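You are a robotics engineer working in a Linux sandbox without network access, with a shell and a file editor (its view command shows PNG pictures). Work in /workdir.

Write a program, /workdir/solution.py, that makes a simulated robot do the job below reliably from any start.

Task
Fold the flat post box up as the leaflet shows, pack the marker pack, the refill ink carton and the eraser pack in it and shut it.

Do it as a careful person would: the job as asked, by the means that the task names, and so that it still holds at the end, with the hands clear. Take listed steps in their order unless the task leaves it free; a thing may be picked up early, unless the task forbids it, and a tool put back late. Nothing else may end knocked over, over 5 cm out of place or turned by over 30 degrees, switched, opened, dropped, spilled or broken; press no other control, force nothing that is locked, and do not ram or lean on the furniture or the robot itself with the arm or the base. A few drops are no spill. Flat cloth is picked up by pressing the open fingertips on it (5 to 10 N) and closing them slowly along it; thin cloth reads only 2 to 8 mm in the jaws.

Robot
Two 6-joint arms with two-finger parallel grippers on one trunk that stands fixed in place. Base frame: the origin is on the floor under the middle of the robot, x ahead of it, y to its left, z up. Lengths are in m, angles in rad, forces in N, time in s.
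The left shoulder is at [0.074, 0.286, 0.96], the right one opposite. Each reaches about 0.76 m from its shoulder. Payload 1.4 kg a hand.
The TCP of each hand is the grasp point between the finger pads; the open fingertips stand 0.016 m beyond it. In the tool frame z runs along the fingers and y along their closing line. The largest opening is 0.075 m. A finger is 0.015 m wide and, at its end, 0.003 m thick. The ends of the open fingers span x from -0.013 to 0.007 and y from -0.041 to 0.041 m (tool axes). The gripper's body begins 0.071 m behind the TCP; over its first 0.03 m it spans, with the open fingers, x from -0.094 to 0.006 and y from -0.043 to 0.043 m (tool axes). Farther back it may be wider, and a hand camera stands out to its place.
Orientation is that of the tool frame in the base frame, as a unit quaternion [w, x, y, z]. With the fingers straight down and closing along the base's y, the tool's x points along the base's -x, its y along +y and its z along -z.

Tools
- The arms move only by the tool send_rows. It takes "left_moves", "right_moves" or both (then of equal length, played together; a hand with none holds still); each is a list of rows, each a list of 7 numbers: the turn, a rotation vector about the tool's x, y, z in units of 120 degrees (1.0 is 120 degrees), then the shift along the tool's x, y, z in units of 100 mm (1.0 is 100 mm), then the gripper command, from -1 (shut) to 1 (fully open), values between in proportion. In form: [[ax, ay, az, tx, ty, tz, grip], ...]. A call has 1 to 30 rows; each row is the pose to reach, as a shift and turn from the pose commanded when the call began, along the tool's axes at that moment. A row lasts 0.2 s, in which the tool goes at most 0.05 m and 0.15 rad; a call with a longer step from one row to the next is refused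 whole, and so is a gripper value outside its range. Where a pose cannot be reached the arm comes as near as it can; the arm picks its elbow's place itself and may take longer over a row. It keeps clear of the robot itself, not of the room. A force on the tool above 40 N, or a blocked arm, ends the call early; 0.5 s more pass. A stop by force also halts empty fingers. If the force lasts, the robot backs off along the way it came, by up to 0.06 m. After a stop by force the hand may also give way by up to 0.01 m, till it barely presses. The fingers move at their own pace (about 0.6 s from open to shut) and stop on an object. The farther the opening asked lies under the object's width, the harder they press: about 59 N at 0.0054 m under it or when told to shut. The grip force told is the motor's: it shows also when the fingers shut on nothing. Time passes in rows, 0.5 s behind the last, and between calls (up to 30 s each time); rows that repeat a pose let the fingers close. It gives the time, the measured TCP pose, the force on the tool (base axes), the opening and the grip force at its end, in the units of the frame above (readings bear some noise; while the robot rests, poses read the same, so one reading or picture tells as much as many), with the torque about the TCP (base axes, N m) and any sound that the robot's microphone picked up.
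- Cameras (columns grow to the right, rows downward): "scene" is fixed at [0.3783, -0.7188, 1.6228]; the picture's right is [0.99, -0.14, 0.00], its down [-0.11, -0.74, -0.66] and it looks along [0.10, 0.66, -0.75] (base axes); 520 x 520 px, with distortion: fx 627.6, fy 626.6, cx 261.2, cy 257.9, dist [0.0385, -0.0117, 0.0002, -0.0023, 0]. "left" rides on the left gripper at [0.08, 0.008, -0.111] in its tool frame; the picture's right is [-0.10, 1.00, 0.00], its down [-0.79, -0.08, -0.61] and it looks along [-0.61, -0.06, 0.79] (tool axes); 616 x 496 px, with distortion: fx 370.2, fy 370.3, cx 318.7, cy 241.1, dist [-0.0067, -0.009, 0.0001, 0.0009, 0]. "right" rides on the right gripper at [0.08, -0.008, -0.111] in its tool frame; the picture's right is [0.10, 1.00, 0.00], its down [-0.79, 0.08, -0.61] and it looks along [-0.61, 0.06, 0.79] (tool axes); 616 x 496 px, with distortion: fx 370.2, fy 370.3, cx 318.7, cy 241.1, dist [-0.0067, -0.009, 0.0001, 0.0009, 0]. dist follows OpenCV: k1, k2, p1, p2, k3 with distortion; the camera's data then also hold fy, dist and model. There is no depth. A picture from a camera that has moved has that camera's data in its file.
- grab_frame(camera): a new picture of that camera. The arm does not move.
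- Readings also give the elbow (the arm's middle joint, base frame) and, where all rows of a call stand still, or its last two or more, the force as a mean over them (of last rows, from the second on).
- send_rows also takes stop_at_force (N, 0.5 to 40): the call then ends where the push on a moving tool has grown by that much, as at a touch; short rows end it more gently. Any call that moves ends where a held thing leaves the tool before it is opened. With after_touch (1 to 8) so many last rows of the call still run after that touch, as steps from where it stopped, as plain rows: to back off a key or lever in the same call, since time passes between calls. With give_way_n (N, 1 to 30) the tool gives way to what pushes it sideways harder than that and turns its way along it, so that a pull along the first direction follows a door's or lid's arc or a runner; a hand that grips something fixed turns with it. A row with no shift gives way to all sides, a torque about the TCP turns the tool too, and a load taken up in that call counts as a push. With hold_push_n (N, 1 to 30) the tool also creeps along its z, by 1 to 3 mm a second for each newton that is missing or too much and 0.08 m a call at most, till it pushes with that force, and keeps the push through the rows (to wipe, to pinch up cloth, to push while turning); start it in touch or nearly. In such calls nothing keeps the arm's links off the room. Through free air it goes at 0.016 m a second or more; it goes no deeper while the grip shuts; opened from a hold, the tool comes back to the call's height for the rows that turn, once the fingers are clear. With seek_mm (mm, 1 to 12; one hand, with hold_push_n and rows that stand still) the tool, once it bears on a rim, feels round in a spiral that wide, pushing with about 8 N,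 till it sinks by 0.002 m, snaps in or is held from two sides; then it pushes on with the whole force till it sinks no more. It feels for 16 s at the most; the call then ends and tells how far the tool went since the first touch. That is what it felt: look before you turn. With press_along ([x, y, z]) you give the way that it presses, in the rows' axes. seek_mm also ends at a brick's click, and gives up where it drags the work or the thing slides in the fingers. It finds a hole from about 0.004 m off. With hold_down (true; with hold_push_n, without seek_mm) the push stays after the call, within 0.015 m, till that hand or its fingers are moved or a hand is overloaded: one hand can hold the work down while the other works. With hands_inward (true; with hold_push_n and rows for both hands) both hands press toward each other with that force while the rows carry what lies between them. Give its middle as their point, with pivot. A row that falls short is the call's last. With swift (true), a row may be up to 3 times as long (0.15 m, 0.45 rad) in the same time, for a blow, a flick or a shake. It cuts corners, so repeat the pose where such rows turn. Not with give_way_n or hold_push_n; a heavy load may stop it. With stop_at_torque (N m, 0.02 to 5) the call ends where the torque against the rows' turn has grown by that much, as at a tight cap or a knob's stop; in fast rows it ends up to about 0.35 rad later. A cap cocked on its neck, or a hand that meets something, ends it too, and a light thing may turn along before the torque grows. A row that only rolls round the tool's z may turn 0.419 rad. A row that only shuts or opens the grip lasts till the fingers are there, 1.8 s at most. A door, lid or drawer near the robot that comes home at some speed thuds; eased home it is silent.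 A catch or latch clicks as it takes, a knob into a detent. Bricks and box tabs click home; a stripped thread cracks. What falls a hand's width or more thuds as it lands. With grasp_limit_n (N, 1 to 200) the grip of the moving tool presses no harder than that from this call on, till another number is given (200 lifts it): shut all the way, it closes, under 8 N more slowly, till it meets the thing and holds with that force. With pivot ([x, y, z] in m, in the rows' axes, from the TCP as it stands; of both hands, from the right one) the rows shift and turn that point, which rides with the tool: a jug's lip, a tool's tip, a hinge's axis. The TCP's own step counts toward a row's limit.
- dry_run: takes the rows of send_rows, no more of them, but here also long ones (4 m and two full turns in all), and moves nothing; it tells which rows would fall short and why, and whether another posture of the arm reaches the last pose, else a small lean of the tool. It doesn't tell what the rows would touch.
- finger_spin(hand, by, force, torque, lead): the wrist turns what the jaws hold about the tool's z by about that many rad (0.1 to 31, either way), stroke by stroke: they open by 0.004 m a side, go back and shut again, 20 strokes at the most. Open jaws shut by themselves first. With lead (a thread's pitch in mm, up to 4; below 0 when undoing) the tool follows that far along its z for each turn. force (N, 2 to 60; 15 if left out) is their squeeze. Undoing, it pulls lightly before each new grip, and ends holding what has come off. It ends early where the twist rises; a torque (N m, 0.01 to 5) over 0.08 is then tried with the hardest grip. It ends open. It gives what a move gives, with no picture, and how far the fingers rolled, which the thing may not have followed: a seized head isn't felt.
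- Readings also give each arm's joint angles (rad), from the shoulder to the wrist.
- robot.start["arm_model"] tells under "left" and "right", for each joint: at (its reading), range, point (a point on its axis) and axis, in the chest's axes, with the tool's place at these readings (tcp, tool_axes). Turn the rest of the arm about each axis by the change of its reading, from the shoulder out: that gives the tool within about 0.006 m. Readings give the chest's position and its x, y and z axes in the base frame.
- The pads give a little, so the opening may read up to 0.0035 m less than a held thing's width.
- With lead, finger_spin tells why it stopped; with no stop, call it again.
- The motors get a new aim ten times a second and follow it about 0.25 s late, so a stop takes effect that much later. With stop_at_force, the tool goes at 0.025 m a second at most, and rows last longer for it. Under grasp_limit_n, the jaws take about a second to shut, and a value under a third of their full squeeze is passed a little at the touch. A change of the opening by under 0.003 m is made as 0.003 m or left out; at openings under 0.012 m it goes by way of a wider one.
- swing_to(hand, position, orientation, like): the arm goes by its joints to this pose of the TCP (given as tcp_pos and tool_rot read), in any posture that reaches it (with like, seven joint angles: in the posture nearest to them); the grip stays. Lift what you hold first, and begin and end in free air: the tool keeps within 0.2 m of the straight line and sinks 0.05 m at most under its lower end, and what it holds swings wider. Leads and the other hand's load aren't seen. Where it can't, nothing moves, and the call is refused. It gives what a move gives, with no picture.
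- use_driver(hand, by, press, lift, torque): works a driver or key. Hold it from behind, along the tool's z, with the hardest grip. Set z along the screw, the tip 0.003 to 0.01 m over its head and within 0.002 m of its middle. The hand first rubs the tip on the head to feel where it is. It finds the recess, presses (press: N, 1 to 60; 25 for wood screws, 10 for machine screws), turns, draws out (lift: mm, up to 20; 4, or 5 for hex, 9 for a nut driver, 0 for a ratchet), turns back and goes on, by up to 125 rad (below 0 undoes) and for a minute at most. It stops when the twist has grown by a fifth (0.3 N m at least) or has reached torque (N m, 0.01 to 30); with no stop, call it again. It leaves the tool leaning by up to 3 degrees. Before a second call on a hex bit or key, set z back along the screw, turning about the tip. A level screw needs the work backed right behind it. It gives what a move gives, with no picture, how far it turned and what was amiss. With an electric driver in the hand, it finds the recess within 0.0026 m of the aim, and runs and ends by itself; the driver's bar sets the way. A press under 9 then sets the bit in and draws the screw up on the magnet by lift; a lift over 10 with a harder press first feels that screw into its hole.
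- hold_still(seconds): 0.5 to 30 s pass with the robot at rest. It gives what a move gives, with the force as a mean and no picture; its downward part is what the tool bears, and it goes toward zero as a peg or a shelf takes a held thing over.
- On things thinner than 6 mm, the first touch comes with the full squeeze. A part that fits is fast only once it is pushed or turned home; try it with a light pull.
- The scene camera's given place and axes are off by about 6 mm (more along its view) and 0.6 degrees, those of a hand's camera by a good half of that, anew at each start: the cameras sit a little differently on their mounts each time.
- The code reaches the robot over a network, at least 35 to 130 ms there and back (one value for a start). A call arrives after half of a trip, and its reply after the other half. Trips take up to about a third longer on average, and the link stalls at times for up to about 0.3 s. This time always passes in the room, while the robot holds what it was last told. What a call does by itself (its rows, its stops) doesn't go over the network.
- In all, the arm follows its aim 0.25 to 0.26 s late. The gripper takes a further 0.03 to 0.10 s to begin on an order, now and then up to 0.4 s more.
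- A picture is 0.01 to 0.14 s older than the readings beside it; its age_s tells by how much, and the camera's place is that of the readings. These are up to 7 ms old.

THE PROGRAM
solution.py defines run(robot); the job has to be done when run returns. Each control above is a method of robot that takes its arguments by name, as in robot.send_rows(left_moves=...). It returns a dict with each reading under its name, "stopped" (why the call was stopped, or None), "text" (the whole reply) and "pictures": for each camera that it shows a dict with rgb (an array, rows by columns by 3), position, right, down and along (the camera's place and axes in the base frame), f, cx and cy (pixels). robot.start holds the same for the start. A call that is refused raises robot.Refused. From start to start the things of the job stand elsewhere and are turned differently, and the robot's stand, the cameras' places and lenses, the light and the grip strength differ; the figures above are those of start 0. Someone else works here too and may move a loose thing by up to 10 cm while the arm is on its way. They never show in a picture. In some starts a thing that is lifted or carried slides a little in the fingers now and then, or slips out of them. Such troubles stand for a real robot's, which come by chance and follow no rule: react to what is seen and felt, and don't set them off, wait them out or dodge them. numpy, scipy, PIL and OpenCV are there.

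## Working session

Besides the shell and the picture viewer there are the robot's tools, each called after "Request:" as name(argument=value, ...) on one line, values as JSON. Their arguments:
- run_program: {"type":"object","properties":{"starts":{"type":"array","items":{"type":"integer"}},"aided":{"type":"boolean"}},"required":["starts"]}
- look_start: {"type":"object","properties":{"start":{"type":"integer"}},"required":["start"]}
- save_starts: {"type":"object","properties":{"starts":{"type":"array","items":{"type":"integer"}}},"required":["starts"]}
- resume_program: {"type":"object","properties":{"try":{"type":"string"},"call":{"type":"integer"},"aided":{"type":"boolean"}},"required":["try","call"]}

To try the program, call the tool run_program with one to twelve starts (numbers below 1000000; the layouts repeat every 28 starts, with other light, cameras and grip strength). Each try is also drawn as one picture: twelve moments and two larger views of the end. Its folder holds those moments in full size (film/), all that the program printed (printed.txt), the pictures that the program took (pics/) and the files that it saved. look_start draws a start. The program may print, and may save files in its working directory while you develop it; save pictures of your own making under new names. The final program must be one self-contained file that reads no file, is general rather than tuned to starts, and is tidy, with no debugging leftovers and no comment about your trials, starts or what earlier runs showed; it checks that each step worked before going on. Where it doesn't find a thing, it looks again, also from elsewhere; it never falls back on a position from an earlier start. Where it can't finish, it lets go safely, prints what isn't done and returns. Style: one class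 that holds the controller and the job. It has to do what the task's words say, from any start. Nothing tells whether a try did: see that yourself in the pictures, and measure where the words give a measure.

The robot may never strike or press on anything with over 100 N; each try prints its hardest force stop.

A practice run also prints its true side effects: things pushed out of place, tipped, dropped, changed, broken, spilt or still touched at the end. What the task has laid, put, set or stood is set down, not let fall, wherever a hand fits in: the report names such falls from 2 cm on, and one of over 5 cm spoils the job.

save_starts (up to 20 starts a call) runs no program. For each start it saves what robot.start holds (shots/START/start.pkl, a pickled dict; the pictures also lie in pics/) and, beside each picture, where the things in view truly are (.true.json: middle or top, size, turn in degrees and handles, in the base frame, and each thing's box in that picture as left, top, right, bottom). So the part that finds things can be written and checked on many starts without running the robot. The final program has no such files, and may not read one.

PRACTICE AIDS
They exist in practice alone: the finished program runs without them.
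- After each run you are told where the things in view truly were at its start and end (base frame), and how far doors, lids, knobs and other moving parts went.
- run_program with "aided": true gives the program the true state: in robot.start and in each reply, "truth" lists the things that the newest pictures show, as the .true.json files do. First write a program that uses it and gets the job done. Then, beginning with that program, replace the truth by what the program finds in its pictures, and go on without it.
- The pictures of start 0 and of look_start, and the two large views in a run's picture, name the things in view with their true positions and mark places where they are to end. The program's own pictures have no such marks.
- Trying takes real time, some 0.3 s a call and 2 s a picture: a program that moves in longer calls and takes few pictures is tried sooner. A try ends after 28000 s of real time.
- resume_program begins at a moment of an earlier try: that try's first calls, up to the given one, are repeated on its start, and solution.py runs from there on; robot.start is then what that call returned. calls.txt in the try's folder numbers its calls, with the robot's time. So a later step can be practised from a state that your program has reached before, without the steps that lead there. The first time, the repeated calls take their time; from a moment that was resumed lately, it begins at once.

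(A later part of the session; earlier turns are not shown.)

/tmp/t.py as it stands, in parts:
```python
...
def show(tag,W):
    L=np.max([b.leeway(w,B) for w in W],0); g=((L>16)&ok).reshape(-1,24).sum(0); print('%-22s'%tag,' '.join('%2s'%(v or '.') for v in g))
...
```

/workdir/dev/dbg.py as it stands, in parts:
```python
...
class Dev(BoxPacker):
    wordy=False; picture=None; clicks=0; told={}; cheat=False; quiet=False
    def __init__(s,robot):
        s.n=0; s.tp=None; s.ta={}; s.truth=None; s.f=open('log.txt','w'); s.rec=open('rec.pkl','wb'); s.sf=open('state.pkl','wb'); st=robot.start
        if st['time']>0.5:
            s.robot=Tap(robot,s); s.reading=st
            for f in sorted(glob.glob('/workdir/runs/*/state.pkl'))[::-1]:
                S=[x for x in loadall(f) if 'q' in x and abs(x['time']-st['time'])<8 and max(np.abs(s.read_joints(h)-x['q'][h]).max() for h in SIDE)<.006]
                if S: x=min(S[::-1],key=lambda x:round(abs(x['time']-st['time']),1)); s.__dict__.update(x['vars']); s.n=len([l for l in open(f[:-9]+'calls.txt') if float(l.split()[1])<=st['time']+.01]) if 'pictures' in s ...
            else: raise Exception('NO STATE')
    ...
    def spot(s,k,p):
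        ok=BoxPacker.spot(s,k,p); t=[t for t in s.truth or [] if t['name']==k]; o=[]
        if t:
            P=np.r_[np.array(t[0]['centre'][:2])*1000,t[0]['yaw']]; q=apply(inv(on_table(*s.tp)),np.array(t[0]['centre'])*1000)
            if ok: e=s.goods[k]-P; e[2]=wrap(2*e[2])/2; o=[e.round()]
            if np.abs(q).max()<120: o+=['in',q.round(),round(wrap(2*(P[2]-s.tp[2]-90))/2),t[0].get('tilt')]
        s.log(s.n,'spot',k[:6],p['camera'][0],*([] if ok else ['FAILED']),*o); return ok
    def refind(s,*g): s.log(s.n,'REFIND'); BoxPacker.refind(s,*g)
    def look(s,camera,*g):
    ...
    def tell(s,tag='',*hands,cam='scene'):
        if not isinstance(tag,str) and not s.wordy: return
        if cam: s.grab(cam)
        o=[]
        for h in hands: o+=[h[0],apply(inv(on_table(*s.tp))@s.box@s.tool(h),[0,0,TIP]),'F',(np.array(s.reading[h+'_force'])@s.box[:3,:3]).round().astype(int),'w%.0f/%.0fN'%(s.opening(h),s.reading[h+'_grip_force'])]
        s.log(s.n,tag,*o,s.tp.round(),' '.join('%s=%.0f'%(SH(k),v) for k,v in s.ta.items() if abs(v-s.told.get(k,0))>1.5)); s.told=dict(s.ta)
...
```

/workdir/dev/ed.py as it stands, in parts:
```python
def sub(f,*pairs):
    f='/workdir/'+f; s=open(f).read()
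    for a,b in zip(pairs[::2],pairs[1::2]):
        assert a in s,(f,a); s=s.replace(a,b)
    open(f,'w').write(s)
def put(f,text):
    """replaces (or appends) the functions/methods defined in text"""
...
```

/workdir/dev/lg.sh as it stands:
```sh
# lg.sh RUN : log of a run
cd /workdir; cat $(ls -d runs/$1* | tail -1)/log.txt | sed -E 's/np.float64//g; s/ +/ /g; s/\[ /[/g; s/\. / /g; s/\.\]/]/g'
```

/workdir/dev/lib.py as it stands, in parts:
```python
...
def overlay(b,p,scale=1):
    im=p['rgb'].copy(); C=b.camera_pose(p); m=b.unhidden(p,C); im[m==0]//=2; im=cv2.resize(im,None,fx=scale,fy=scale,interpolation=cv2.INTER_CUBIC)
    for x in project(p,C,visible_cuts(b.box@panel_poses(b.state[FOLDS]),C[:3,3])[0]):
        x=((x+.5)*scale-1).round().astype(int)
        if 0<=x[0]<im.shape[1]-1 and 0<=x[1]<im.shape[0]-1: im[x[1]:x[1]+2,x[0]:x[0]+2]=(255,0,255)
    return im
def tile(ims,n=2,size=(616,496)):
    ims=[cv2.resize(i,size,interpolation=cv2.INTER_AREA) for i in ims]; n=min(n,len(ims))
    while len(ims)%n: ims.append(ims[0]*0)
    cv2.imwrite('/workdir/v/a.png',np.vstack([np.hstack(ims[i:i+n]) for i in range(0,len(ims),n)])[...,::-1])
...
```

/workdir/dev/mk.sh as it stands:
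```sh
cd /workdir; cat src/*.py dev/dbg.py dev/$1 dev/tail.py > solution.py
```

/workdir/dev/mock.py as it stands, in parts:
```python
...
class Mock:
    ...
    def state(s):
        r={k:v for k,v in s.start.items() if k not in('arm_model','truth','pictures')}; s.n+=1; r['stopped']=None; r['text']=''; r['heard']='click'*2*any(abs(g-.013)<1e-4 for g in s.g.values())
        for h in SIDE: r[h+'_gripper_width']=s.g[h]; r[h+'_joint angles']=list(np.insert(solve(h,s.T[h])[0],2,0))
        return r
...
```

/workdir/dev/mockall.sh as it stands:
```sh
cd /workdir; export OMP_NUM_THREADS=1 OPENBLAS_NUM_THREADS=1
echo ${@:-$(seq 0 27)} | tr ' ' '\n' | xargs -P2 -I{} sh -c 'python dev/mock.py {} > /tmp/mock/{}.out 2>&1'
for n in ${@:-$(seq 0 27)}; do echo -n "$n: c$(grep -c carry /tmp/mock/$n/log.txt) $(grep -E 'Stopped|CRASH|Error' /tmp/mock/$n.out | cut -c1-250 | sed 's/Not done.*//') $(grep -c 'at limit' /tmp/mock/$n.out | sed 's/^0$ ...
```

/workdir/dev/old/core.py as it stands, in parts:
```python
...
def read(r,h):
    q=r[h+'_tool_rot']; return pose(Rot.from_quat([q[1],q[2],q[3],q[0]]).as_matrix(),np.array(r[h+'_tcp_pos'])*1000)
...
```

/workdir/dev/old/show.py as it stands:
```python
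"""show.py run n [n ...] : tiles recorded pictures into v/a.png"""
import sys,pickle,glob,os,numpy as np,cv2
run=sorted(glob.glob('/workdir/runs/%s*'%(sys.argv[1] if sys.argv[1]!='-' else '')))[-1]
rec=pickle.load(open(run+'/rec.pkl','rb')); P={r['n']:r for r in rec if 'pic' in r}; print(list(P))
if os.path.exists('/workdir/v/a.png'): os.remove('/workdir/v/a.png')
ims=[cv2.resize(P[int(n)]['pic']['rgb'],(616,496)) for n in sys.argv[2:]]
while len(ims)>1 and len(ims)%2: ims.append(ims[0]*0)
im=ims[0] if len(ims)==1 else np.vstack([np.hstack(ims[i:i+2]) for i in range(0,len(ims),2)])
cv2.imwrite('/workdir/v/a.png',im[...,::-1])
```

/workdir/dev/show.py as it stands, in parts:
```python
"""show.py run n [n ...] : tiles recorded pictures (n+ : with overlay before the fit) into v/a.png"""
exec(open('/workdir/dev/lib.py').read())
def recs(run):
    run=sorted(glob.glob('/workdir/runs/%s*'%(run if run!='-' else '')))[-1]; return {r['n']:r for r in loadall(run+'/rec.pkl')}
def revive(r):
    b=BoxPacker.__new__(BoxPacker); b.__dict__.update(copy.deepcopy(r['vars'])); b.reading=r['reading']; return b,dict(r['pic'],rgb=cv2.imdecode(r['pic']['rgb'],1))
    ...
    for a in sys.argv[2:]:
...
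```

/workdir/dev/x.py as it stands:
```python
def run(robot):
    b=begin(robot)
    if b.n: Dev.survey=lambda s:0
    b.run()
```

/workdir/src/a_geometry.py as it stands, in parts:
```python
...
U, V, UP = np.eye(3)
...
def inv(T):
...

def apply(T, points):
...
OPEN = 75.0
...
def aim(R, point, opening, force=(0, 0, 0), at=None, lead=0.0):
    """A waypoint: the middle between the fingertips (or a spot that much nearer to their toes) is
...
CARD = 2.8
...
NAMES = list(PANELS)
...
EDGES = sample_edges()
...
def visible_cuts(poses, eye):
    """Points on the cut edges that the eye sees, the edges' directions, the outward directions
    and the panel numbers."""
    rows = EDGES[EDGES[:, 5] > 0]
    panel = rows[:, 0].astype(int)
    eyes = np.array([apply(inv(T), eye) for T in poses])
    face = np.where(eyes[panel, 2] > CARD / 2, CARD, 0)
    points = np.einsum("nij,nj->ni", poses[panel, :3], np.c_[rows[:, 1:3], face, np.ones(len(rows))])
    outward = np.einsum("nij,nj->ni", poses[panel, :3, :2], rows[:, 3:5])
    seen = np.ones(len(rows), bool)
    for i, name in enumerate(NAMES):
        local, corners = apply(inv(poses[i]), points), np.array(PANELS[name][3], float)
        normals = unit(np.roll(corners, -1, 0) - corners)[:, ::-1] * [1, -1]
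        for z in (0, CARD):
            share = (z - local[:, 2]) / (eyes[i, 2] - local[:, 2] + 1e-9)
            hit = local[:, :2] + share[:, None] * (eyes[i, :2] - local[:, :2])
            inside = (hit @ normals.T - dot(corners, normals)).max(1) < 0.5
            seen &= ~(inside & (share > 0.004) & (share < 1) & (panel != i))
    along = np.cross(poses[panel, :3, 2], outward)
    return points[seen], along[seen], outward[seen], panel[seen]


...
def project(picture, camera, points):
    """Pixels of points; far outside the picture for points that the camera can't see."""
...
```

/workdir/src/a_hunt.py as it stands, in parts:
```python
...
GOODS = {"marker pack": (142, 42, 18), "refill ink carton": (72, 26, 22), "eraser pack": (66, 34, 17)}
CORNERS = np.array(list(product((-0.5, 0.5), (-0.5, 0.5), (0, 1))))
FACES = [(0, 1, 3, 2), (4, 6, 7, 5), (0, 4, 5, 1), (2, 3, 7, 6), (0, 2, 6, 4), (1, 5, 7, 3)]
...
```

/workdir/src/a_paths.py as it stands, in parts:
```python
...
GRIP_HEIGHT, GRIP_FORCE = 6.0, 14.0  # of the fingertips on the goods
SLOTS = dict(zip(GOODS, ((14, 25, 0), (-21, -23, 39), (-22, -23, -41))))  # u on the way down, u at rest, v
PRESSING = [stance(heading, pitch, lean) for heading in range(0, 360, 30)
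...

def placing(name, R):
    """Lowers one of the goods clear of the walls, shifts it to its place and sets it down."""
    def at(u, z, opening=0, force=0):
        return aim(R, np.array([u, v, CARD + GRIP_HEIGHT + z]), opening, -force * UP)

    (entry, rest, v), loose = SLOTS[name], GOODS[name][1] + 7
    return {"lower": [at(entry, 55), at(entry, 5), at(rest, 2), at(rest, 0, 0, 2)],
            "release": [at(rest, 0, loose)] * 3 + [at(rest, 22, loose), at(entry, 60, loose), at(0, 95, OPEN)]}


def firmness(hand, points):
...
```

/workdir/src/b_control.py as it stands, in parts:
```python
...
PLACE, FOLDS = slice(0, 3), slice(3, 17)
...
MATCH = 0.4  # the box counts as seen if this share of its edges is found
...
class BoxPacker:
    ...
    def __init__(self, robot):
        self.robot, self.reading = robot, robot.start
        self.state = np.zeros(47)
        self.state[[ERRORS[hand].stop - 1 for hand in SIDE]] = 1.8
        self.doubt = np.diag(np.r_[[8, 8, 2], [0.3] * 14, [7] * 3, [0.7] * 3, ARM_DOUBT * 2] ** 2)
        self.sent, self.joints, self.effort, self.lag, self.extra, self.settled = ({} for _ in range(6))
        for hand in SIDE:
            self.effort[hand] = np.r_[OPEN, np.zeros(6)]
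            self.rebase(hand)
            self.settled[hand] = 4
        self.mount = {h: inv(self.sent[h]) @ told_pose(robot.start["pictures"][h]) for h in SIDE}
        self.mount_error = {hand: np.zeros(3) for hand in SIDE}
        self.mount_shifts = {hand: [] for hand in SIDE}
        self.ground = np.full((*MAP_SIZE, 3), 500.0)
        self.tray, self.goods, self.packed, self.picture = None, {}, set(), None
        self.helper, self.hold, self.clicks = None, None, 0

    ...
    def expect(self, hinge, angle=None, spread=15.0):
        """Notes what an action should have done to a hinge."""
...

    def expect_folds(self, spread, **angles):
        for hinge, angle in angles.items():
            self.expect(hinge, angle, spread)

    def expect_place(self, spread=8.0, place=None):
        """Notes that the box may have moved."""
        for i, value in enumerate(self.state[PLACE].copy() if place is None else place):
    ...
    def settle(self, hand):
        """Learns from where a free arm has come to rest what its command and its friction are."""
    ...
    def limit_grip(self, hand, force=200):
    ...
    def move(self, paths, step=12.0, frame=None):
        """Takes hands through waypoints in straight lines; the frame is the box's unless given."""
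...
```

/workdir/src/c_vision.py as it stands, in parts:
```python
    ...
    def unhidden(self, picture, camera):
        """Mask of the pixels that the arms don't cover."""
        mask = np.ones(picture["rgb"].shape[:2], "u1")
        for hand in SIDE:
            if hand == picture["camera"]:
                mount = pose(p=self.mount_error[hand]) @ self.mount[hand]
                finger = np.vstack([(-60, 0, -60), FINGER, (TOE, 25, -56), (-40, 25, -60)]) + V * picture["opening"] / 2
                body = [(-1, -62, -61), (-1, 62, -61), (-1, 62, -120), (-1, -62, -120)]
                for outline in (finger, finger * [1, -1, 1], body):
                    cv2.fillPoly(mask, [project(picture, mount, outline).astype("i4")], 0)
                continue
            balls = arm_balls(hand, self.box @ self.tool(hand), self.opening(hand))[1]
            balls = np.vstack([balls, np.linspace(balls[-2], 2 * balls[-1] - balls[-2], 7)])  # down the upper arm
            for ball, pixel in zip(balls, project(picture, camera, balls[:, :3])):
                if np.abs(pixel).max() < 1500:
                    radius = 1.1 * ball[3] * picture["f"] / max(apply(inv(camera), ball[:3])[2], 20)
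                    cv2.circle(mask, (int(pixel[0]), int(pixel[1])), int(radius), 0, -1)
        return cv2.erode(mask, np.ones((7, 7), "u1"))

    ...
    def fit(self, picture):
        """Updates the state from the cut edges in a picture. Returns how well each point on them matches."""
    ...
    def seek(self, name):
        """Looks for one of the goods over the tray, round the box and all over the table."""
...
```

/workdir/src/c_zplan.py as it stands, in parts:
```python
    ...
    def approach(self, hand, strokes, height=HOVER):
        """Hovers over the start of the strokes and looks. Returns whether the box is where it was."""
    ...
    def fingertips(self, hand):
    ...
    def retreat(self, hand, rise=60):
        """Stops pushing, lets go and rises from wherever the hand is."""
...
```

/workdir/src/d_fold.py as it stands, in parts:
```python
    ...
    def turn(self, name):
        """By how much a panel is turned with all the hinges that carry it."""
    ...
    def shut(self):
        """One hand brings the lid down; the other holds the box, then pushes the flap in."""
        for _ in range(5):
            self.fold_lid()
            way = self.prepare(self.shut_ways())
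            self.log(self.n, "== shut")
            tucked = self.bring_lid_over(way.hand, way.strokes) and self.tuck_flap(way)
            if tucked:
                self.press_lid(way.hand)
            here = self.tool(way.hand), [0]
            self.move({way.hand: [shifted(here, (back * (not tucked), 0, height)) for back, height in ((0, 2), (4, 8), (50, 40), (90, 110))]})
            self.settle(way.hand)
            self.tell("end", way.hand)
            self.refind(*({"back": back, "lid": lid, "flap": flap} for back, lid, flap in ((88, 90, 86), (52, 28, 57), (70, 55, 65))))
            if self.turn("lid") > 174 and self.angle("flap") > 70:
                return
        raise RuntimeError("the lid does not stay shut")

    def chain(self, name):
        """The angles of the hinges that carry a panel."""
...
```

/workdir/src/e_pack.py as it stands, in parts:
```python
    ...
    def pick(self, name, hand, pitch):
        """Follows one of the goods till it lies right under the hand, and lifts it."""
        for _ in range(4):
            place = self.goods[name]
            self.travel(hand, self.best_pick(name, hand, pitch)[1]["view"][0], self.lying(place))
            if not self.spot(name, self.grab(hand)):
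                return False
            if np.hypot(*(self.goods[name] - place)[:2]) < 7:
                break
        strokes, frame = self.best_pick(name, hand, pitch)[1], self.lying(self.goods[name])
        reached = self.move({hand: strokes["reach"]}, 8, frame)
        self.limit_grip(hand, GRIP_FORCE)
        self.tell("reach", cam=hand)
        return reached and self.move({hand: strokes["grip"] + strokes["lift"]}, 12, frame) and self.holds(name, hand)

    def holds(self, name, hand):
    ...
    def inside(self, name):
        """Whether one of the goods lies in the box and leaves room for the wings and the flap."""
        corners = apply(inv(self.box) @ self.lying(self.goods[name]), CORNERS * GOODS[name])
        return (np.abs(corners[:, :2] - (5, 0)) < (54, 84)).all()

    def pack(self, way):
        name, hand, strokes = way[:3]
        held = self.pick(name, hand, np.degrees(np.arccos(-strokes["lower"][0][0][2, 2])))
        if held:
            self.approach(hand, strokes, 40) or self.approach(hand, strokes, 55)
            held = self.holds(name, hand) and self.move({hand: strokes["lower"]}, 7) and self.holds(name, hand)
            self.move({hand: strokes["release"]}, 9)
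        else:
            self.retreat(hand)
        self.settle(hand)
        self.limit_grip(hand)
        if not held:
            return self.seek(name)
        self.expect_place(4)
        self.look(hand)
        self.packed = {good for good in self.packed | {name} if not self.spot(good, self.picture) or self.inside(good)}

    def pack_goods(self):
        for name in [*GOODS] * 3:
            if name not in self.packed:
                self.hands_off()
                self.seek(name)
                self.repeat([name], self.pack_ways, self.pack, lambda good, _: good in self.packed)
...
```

Request:
resume_program(try="071_start5", call=479, aided=true)

```text
start 5: the program ran to its end; ended at 1349 s after 189 calls; force stops 0; side effects: none; picture: runs/075_start5/film.png
truly, at the start (base frame, m): flat post box middle [0.427, 0.128, 0.741], turned -108.0 degrees; marker pack middle [0.42, -0.138, 0.758], turned -13.0 degrees; flat post box inside top [0.429, 0.128, 0.743], turned -108.0 degrees; refill ink carton middle [0.378, -0.215, 0.76], turned -20.0 degrees; eraser pack middle [0.386, -0.3, 0.757], turned -8.0 degrees; flat post box front wall middle [0.346, 0.155, 0.741], turned to -0.0 degrees (shut 90.0, open 0.0); flat post box wall top middle [0.32, 0.163, 0.741], turned to -0.0 degrees (shut 90.0, open 0.0); flat post box inner wall middle [0.294, 0.171, 0.741], turned to -0.0 degrees (shut 90.0, open 0.0); flat post box right front ear middle [0.309, 0.045, 0.741], turned to -0.0 degrees (shut 90.0, open 0.0); flat post box right side middle [0.392, 0.018, 0.741], turned to 0.0 degrees (shut 90.0, open 0.0); flat post box left front ear middle [0.379, 0.265, 0.741], turned to -0.0 degrees (shut 90.0, open 0.0); goods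 work board middle [0.398, -0.22, 0.744], turned -15.0 degrees; flat post box left side middle [0.463, 0.238, 0.741], turned to 0.0 degrees (shut 90.0, open 0.0); flat post box back wall middle [0.509, 0.102, 0.741], turned to -0.0 degrees (shut 90.0, open 0.0); flat post box right back ear middle [0.473, -0.008, 0.741], turned to 0.0 degrees (shut 90.0, open 0.0); flat post box left back ear middle [0.544, 0.212, 0.741], turned to 0.0 degrees (shut 90.0, open 0.0)
truly, at the end (base frame, m): flat post box middle [0.39, 0.068, 0.741], turned 6.0 degrees; flat post box inside top [0.389, 0.07, 0.743], turned 6.0 degrees; goods work board middle [0.398, -0.22, 0.744], turned -15.0 degrees
truly, parts that move: flat post box front wall turns from 90 (shut) to 0 (open) degrees: -0 at the start, -0 to 90.5 on the way, 89.4 at the end; flat post box wall top turns from 90 (shut) to 0 (open) degrees: -0 at the start, -0 to 89 on the way, 87.2 at the end; flat post box inner wall turns from 90 (shut) to 0 (open) degrees: -0 at the start, -0 to 92 on the way, 91.9 at the end; flat post box right front ear turns from 90 (shut) to 0 (open) degrees: -0 at the start, -0 to 89.6 on the way, 89.6 at the end; flat post box right side turns from 90 (shut) to 0 (open) degrees: 0 at the start, 0 to 89.8 on the way, 89.8 at the end; flat post box left front ear turns from 90 (shut) to 0 (open) degrees: -0 at the start, -0 to 89.6 on the way, 89.6 at the end; flat post box left side turns from 90 (shut) to 0 (open) degrees: 0 at the start, 0 to 89.8 on the way, 89.8 at the end; flat post box back wall turns from 90 (shut) to 0 (open) degrees: -0 at the start, -0 to 90.5 on the way, 87.6 at the end
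```

```bash
cd /workdir; sh dev/lg.sh 075 | cut -c1-220
```

```text
resumed 071_start5 479
482 spot marker r [-7 -3 0]
way marker pack left [0 -0.6 -0.8]
485 look l 0.81 [-10 2 0] inner=96(90)
486 == marker pack
488 spot marker l [-11 -1 -0]
491 reach [565 86 136] back=5
494 look l 0.00 FAILED [-10 2 0] inner=96(90)
496 look l 0.00 FAILED [-10 2 0] inner=96(90)
500 look l 0.81 [-11 1 0] inner=96(90)
500 spot marker l [-7 4 2] in [24 5 12] 0 0
503 spot refill r [-5 2 4]
way refill ink carton right [0 -0.6 -0.8]
505 look r 0.77 [-11 1 -0] inner=96(90)
506 == refill ink carton
508 spot refill r [-4 -0 1]
511 reach [564 87 136] 
514 look r 0.69 [-11 2 -0] inner=96(90)
519 look r 0.75 [-11 2 -1] inner=96(90)
519 spot refill r [-22 30 -85] in [-21 46 14] 0 0
519 spot marker r [-12 -1 -1] in [25 5 12] -1 0
521 spot eraser r [-4 -2 1]
carry to [379 63 101] left 16 0 
524 look l 0.56 [-11 1 -0] inner=96(90)
528 look l 0.65 [-12 2 1] inner=96(90)
way eraser pack right [0 -0.4 -0.9]
531 look r 0.70 [-11 2 1] inner=96(90)
532 == eraser pack
534 spot eraser r [-6 -2 0]
537 reach [393 63 101] 
540 look r 0.58 [-10 2 1] inner=96(90)
545 look r 0.69 [-11 5 -0] inner=96(90)
545 spot refill r FAILED in [-19 46 14] 0 0
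545 spot marker r [-8 3 1] in [30 7 12] 1 0
545 spot eraser r [-13 3 0] in [-21 -42 11] 0 0
way right wing left [-0.1 0.1 -1 ] [-58 0] [-0 -0.3 -0.9]
547 look r 0.72 [-10 4 -0] inner=96(90)
551 look l 0.71 [-11 2 0] 
552 == right wing
555 grip l [171.6 -79.4 43.7] F [1 6 1] w2/60N [394 62 100] inner=92 rw=84
557 pull l [174.2 -66.8 32.4] F [2 -1 10] w2/60N [394 62 100] back=-0 rw=113
564 stand l [179.5 -46 15.8] F [0 2 26] w73/0N [395 62 100] rw=89 lid=0
566 press l [180 -33.2 5.1] F [1 3 20] w18/0N [395 62 100] rw=172
568 release l [179.4 -49.3 84.3] F [0 0 -3] w71/0N [395 62 100] back=5 rw=98 lid=8
569 look l 0.69 [-10 3 1] back=4 lid=7(8) rw=90(98)
way lid left [-0.6 -0 -0.8] [-55.5 -40 ] [0.6 -0 -0.8]
573 look r 0.72 [-8 -1 0] rw=92(98)
577 look l 0.62 [-10 -0 1] rw=91(98)
578 == shut
586 half l [39 12.2 75.9] F [4 3 3] w0/46N r [-54.9 -29.5 47.3] F [-2 -3 15] w8/0N [395 62 100] back=90 rbe=90 lbe=90 lid=49
593 free l [21.8 15.6 82.1] F [2 1 5] w0/46N r [-89 -31.6 107.4] F [1 1 -4] w8/0N [395 62 100] lid=56 flap=44
597 look r 0.66 [-9 3 0] lid=60(62) flap=53(44) rw=91(98)
599 low l [23.7 18.1 71.3] F [0 1 5] w0/46N r [-104.1 42.1 69.2] F [0 0 3] w0/42N [395 62 100] lid=66
603 tuck l [23.6 18.4 71.8] F [2 0 8] w0/46N r [-53.7 44.3 59.9] F [0 -5 -4] w0/42N [392 65 97] flap=92
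605 in l [23.2 19 54.6] F [0 -2 9] w0/46N r [-44.9 34.5 62.4] F [5 -6 -3] w0/42N [390 68 96] back=87 lid=92 flap=88
609 home l [24.1 17.7 49.4] F [1 0 14] w0/46N [390 68 96] lid=96 flap=84
612 end l [24.1 18.8 161 ] F [2 3 -4] w0/46N [390 68 96] 
612 REFIND
615 look s 0.49 [-12 -5 2] back=88? lid=90? flap=86?
617 look l 0.54 [-10 -5 1] back=45?(88) lid=39?(96) flap=63?(84)
way lid left [-0.6 -0 -0.8] [-55.5 -40 ] [0.6 -0 -0.8]
620 look r 0.00 FAILED [-10 -5 1] back=45?(88) lid=39?(96) flap=63?(84)
620 REFIND
622 look s 0.00 FAILED [-10 -5 1] back=45? lid=39? flap=63?
624 look l 0.60 [-10 -5 1] back=45(88) lid=39?(96) flap=62?(84)
way lid left [-0.6 -0 -0.8] [-55.5 -40 ] [0.6 -0 -0.8]
627 look r 0.00 FAILED [-10 -5 1] back=45(88) lid=39?(96) flap=62?(84)
630 look l 0.00 FAILED [-10 -5 1] back=45(88) lid=39?(96) flap=62?(84)
630 == shut
639 half l [29.9 10.5 76.7] F [-1 -1 -2] w0/46N r [-59.9 -25.8 42.3] F [-2 -3 15] w8/4N [390 68 96] 
643 free l [6.8 13.7 85.9] F [1 1 1] w0/46N r [-92.8 -29.4 108 ] F [2 -2 -3] w7/0N [390 68 96] 
647 look r 0.51 [-9 5 0] lid=54(96) flap=59(84)
649 low l [9.4 18 68.2] F [1 1 2] w0/46N r [-109.2 44.3 68.6] F [-1 -1 3] w0/46N [390 68 96] 
653 tuck l [9.5 18.2 67.5] F [1 0 1] w0/46N r [-37 43.4 68.8] F [4 -2 1] w0/46N [390 68 96] 
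655 in l [16.1 21.8 50.3] F [2 0 9] w0/46N r [-38.7 45 65.6] F [1 0 1] w0/45N [390 68 96] 
659 home l [16.9 22.6 49 ] F [3 5 12] w0/46N [390 68 96] 
662 end l [16.1 21 161.8] F [0 -1 -3] w0/46N [390 68 96] 
662 REFIND
665 look s 0.47 [-7 -2 -0] back=74? lid=58? flap=72?
667 look l 0.67 [-8 -4 -0] back=84(88) lid=110?(96) flap=86?(84)
The box is folded, packed and shut.
```

View /workdir/runs/075_start5/film.png

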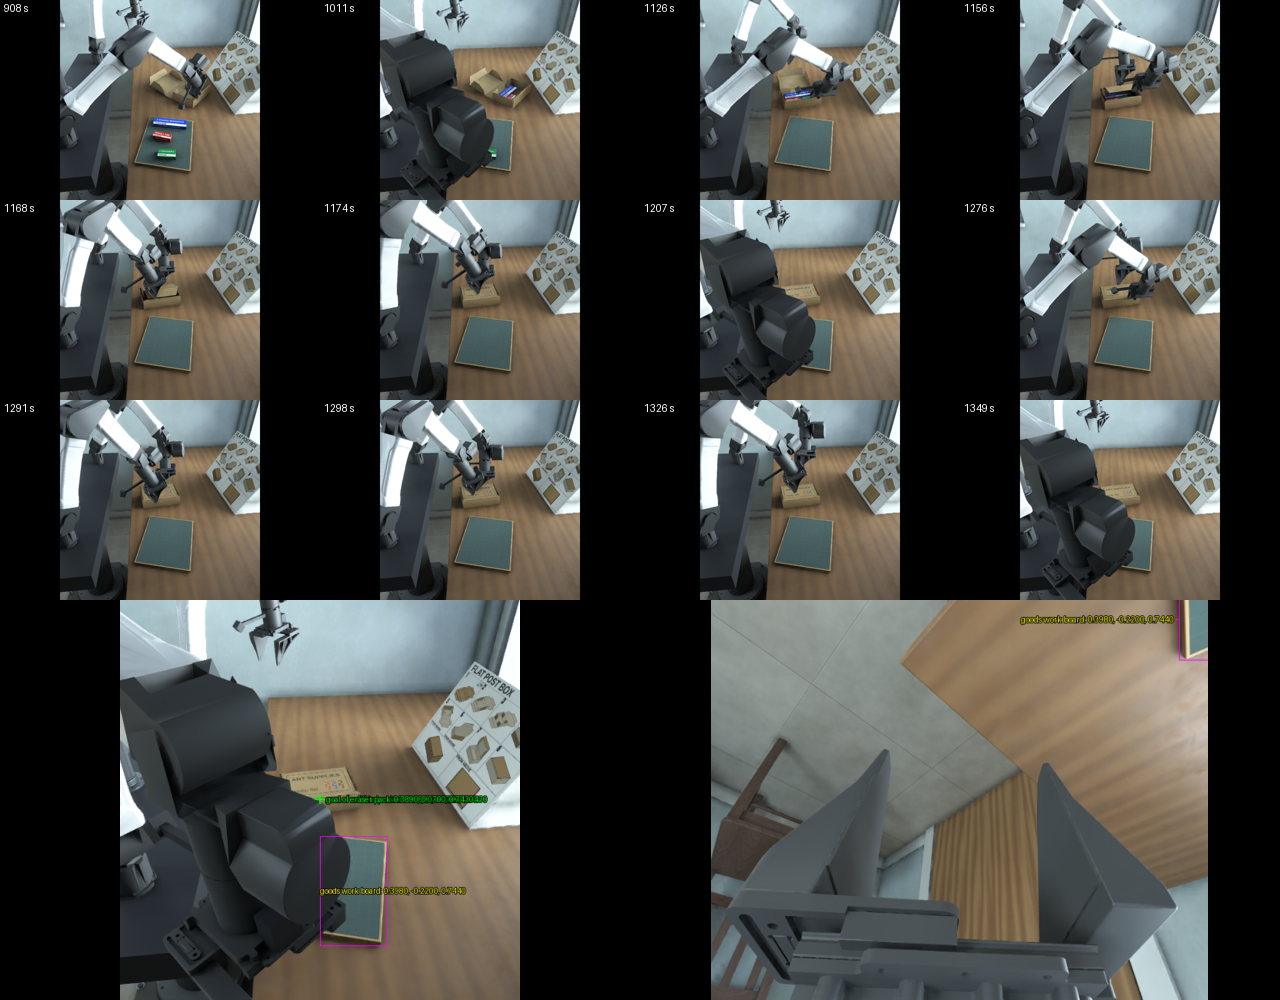

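```bash
cd /workdir && cat dev/lib.py | head -40; cat > /tmp/s.py <<'EOF'
exec(open('/workdir/dev/show.py').read())
P=recs('075'); ims=[]
for n in (612,617,667):
    b,p=revive(P[n]); b.expect_folds(1,back=88,lid=96,flap=84); b.expect_place(1,[381,64,96]); ims.append(overlay(b,p))
for n in (494,519,545):
    b,p=revive(P[n]); ims.append(overlay(b,p))
tile(ims,3,(462,372))
EOF
python /tmp/s.py
```

```text
"""offline helpers: loads src/*.py and dbg.py"""
import glob,pickle,sys,os,json,time
for _f in sorted(glob.glob('/workdir/src/*.py')): pass
exec(''.join(open(f).read() for f in sorted(glob.glob('/workdir/src/*.py'))))
exec(open('/workdir/dev/dbg.py').read())
class Still:
    def __init__(s,n): s.start=pickle.load(open(f'/workdir/shots/{n%28}/start.pkl','rb'))
def overlay(b,p,scale=1):
    im=p['rgb'].copy(); C=b.camera_pose(p); m=b.unhidden(p,C); im[m==0]//=2; im=cv2.resize(im,None,fx=scale,fy=scale,interpolation=cv2.INTER_CUBIC)
    for x in project(p,C,visible_cuts(b.box@panel_poses(b.state[FOLDS]),C[:3,3])[0]):
        x=((x+.5)*scale-1).round().astype(int)
        if 0<=x[0]<im.shape[1]-1 and 0<=x[1]<im.shape[0]-1: im[x[1]:x[1]+2,x[0]:x[0]+2]=(255,0,255)
    return im
def tile(ims,n=2,size=(616,496)):
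    ims=[cv2.resize(i,size,interpolation=cv2.INTER_AREA) for i in ims]; n=min(n,len(ims))
    while len(ims)%n: ims.append(ims[0]*0)
    cv2.imwrite('/workdir/v/a.png',np.vstack([np.hstack(ims[i:i+n]) for i in range(0,len(ims),n)])[...,::-1])
if os.path.exists('/workdir/v/a.png'): os.remove('/workdir/v/a.png')
def state(run,n=9999):
    x=[x for x in loadall(sorted(glob.glob('/workdir/runs/%s*/state.pkl'%run))[-1]) if x['vars']['n']<=n][-1]
    b=BoxPacker.__new__(BoxPacker); b.__dict__.update(x['vars']); b.log=print; return b
```

View /workdir/v/a.png

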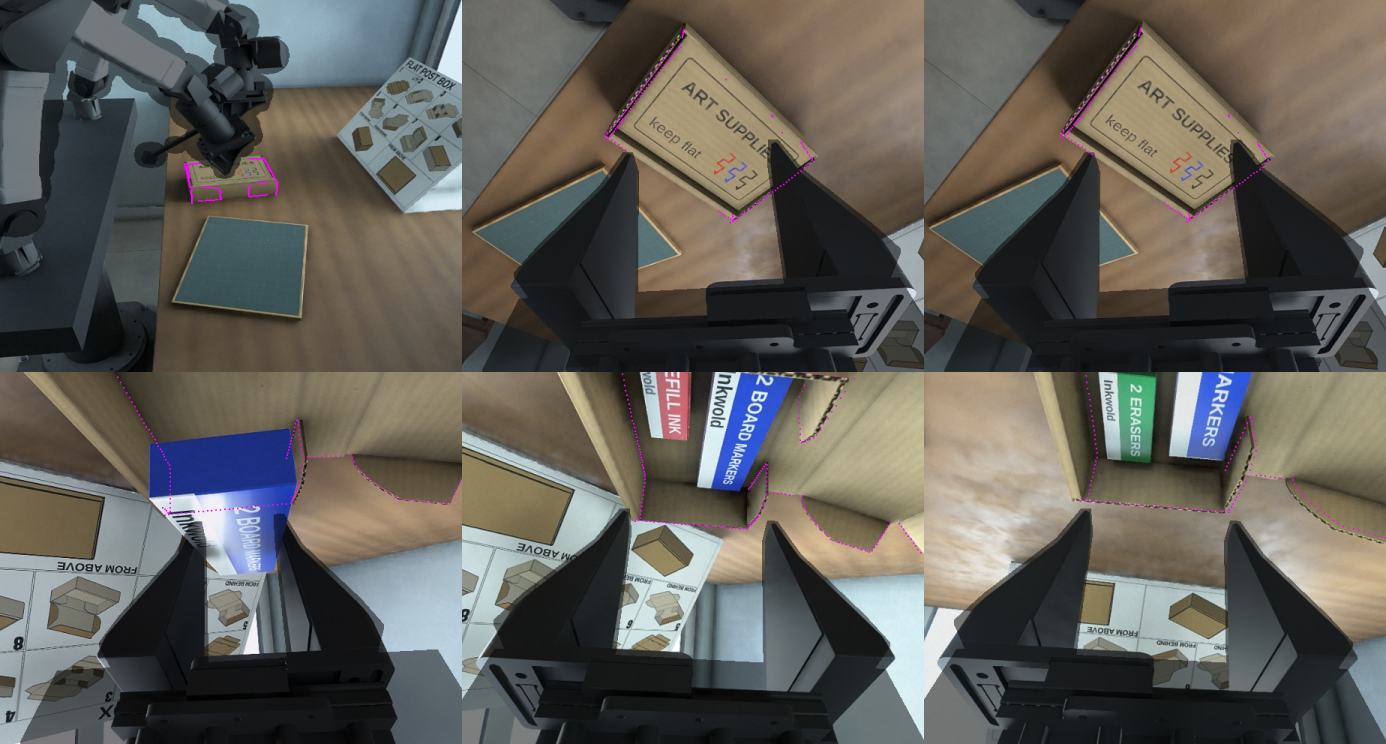

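```bash
cd /workdir && cat > /tmp/e.py <<'EOF'
import sys; sys.path.insert(0,'/workdir/dev')
from ed import *
sub('src/a_geometry.py','''    and the panel numbers."""
    rows = EDGES[EDGES[:, 5] > 0]
    panel = rows[:, 0].astype(int)
    eyes = np.array([apply(inv(T), eye) for T in poses])
''','''    and the panel numbers. Seen from outside, the creases round the lid count too."""
    eyes, lid = np.array([apply(inv(T), eye) for T in poses]), NAMES.index("lid")
    rows = EDGES[(EDGES[:, 5] > 0) | (EDGES[:, 0] == lid) & (eyes[lid, 2] < 0)]
    panel = rows[:, 0].astype(int)
''')
sub('src/c_vision.py','''                for outline in (finger, finger * [1, -1, 1], body):
                    cv2.fillPoly(mask, [project(picture, mount, outline).astype("i4")], 0)
''','''                for outline in (finger, finger * [1, -1, 1], body, *self.load):
                    cv2.fillPoly(mask, [project(picture, mount, outline).astype("i4")], 0)
''')
sub('src/b_control.py','self.helper, self.hold, self.clicks = None, None, 0','self.helper, self.hold, self.load, self.clicks = None, None, (), 0')
sub('dev/dbg.py','picture=None;','picture=None; load=();')
sub('src/a_paths.py','''SLOTS = dict(zip(GOODS, ((14, 25, 0), (-21, -23, 39), (-22, -23, -41))))  # u on the way down, u at rest, v''',
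'''SLOTS = dict(zip(GOODS, (((14, 0), (25, 0)), ((-21, 35), (-23, 35)), ((-22, -47), (-23, -40)))))  # on the way down, at rest''')
put('src/a_paths.py','''
def placing(name, R):
    """Lowers one of the goods clear of the walls, shifts it to its place and sets it down."""
    def at(place, z, opening=0, force=0):
        return aim(R, np.array([*place, CARD + GRIP_HEIGHT + z]), opening, -force * UP)

    (entry, rest), loose = SLOTS[name], GOODS[name][1] + 7
    return {"lower": [at(entry, 55), at(entry, 5), at(rest, 2), at(rest, 0, 0, 2)],
            "release": [at(rest, 0, loose)] * 3 + [at(rest, 22, loose), at(entry, 60, loose), at((0, 0), 95, OPEN)]}
''')
sub('src/e_pack.py','''        self.tell("reach", cam=hand)
''','''        self.tell("reach %s" % apply(inv(frame) @ self.box, self.fingertips(hand)), cam=hand)
        self.load = apply(inv(strokes["grip"][0][0]), CORNERS * np.add(GOODS[name], 10) - 5 * UP)[np.array(FACES)]
''','(54, 84)','(62, 95)')
put('src/e_pack.py','''
    def pack(self, way):
        name, hand, strokes = way[:3]
        held = self.pick(name, hand, np.degrees(np.arccos(-strokes["lower"][0][0][2, 2])))
        if held:
            for height in (40, 60, 50):
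                if self.approach(hand, strokes, height):
                    break
                self.look("scene")
            held = self.holds(name, hand) and self.move({hand: strokes["lower"]}, 7) and self.holds(name, hand)
            self.tell("lower", hand, cam=hand)
            self.move({hand: strokes["release"]}, 9)
        else:
            self.retreat(hand)
        self.load = ()
        self.settle(hand)
        self.limit_grip(hand)
        if not held:
            return self.seek(name)
        self.refind()
        self.packed = {good for good in self.packed | {name} if not self.spot(good, self.picture) or self.inside(good)}
''')
EOF
python /tmp/e.py; cat > /tmp/s.py <<'EOF'
exec(open('/workdir/dev/show.py').read())
P=recs('075'); ims=[]
G=[{"back": back, "lid": lid, "flap": flap} for back, lid, flap in ((88, 94, 86), (85,70,86), (52, 28, 57), (70, 55, 65))]
for n in (612,615,617,624,620,667):
    for g in G:
        b,p=revive(P[n]); b.load=(); b.expect_place(8,[385,66,100]); b.expect_folds(13,**g); m=b.fit(p); print(n,'%.2f %.0f'%(m.mean(),(m-MATCH).sum()),b.state[PLACE],b.chain('flap'),end=' | ')
        if g is G[0]: ims.append(overlay(b,p))
    print()
tile(ims,3,(462,372))
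EOF
python /tmp/s.py
```

```text
612 0.68 80 [381.   66.5  96.4] [85.2 98.7 86. ] | 612 0.67 71 [380.7  76.7  97. ] [97.1 88.3 73. ] | 612 0.52 27 [381.   66.1  95.8] [53.8 28.  57. ] | 612 0.52 32 [380.1  65.4  96.2] [69.2 52.  65. ] | 
615 0.55 38 [379.8  65.4  96.3] [80.5 97.  86. ] | 615 0.57 37 [381.4  77.9  97.4] [96.8 90.3 75.7] | 615 0.00 -0 [385.  66. 100.] [52. 28. 57.] | 615 0.00 -0 [385.  66. 100.] [70. 55. 65.] | 
617 0.71 76 [378.1  71.9  96.5] [82.7 95.3 86. ] | 617 0.66 71 [379.   73.3  96.4] [129.1  57.7  86. ] | 617 0.52 29 [380.8  64.2  96.7] [52. 28. 57.] | 617 0.00 -0 [385.  66. 100.] [70. 55. 65.] | 
624 0.66 72 [377.   79.1  96.5] [92. 86. 86.] | 624 0.67 76 [378.8  72.9  96.4] [128.9  57.9  86. ] | 624 0.53 34 [380.3  63.4  96.6] [51.2 27.9 58.2] | 624 0.00 -0 [385.  66. 100.] [70. 55. 65.] | 
620 0.82 47 [381.2  68.2  97.5] [89.8 93.9 86. ] | 620 0.67 37 [379.7  67.3  97.4] [103.5  67.9  88.5] | 620 0.00 -0 [385.  66. 100.] [52. 28. 57.] | 620 0.00 -0 [385.  66. 100.] [70. 55. 65.] | 
667 0.59 52 [377.5  70.7  96.6] [80.3 97.5 86. ] | 667 0.71 86 [377.7  73.7  96.5] [105.3  73.1  86. ] | 667 0.54 32 [380.7  63.2  96.9] [51.4 28.  57. ] | 667 0.00 -0 [385.  66. 100.] [70. 55. 65.] | 
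```

View /workdir/v/a.png

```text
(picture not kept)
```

```bash
cd /workdir && cat > /tmp/e.py <<'EOF'
import sys; sys.path.insert(0,'/workdir/dev')
from ed import *
sub('src/a_geometry.py','''Seen from outside, the creases round the lid count too."""
    eyes, lid = np.array([apply(inv(T), eye) for T in poses]), NAMES.index("lid")
    rows = EDGES[(EDGES[:, 5] > 0) | (EDGES[:, 0] == lid) & (eyes[lid, 2] < 0)]
''','''Once the lid's outside shows, the creases on top of the box count too."""
    eyes, tops = np.array([apply(inv(T), eye) for T in poses]), [NAMES.index("lid"), NAMES.index("top")]
    rows = EDGES[(EDGES[:, 5] > 0) | np.isin(EDGES[:, 0], tops) & (eyes[tops[0], 2] < 0)]
''')
put('src/b_control.py','''
    def expect_folds(self, spread, **angles):
        """An angle may come with a spread of its own."""
        for hinge, angle in angles.items():
            self.expect(hinge, *np.r_[angle, spread][:2])
''')
sub('src/d_fold.py','''            self.refind(*({"back": back, "lid": lid, "flap": flap} for back, lid, flap in ((88, 90, 86), (52, 28, 57), (70, 55, 65))))
            if self.turn("lid") > 174 and self.angle("flap") > 70:
''','''            outcomes = ((88, 1.5), (94, 5), (86, 3)), ((85, 3), 70, 70), (70, 55, 65), (52, 28, 57)
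            self.refind(*(dict(zip(("back", "lid", "flap"), angles)) for angles in outcomes))
            if self.turn("lid") > 174 and self.angle("flap") > 70:
''')
EOF
python /tmp/e.py; sed -i 's/((88, 94, 86), (85,70,86),/(((88,1.5),(94,5),(86,3)),((85,3),70,70),/' /tmp/s.py; python /tmp/s.py; sh dev/mk.sh x.py; sh dev/mockall.sh 2 4
```

```text
612 0.68 94 [380.8  68.4  96.5] [87.7 94.6 86. ] | 612 0.65 84 [379.4  66.6  96.6] [84.1 79.4 45. ] | 612 0.52 27 [381.   66.1  95.8] [53.8 28.  57. ] | 612 0.71 107 [380.6  71.1  96.5] [91.3 91.4 60.6] | 
615 0.54 45 [380.7  69.6  96.4] [87.3 90.  86. ] | 615 0.53 42 [381.   68.6  96.7] [85.8 91.2 70. ] | 615 0.00 -0 [385.  66. 100.] [52. 28. 57.] | 615 0.00 -0 [385.  66. 100.] [70. 55. 65.] | 
617 0.77 131 [378.5  71.6  96.5] [87.7 94.7 86. ] | 617 0.77 132 [378.5  71.3  96.5] [87.5 94.8 70. ] | 617 0.52 29 [380.8  64.2  96.7] [52. 28. 57.] | 617 0.44 14 [380.4  72.   96.7] [56.1 45.8 55.2] | 
624 0.76 134 [378.4  70.8  96.5] [87.3 94.8 86. ] | 624 0.78 138 [378.4  70.7  96.5] [87.2 94.9 70. ] | 624 0.53 34 [380.3  63.4  96.6] [51.2 27.9 58.2] | 624 0.45 19 [380.5  71.5  96.6] [57.1 44.  55. ] | 
620 0.82 70 [381.2  68.2  97.3] [89.4 94.3 86. ] | 620 0.55 23 [379.2  64.8  97.4] [85.7 86.4 66. ] | 620 0.00 -0 [385.  66. 100.] [52. 28. 57.] | 620 0.00 -0 [385.  66. 100.] [70. 55. 65.] | 
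667 0.76 131 [378.1  71.7  96.6] [87.5 94.8 86. ] | 667 0.77 134 [378.2  71.5  96.6] [87.3 94.9 70. ] | 667 0.54 32 [380.7  63.2  96.9] [51.4 28.  57. ] | 667 0.43 13 [381.3  72.2  96.8] [54.3 47.9 57.8] | 
2: c7  | 4: c8  | 
```

```bash
cd /workdir && sed -i 's/self.angle("flap") > 70:/self.angle("flap") > 40:/' src/d_fold.py && sh dev/mk.sh x.py && grep -n 'self.angle("flap") >' solution.py
```

```text
1599:            if self.turn("lid") > 174 and self.angle("flap") > 40:
```

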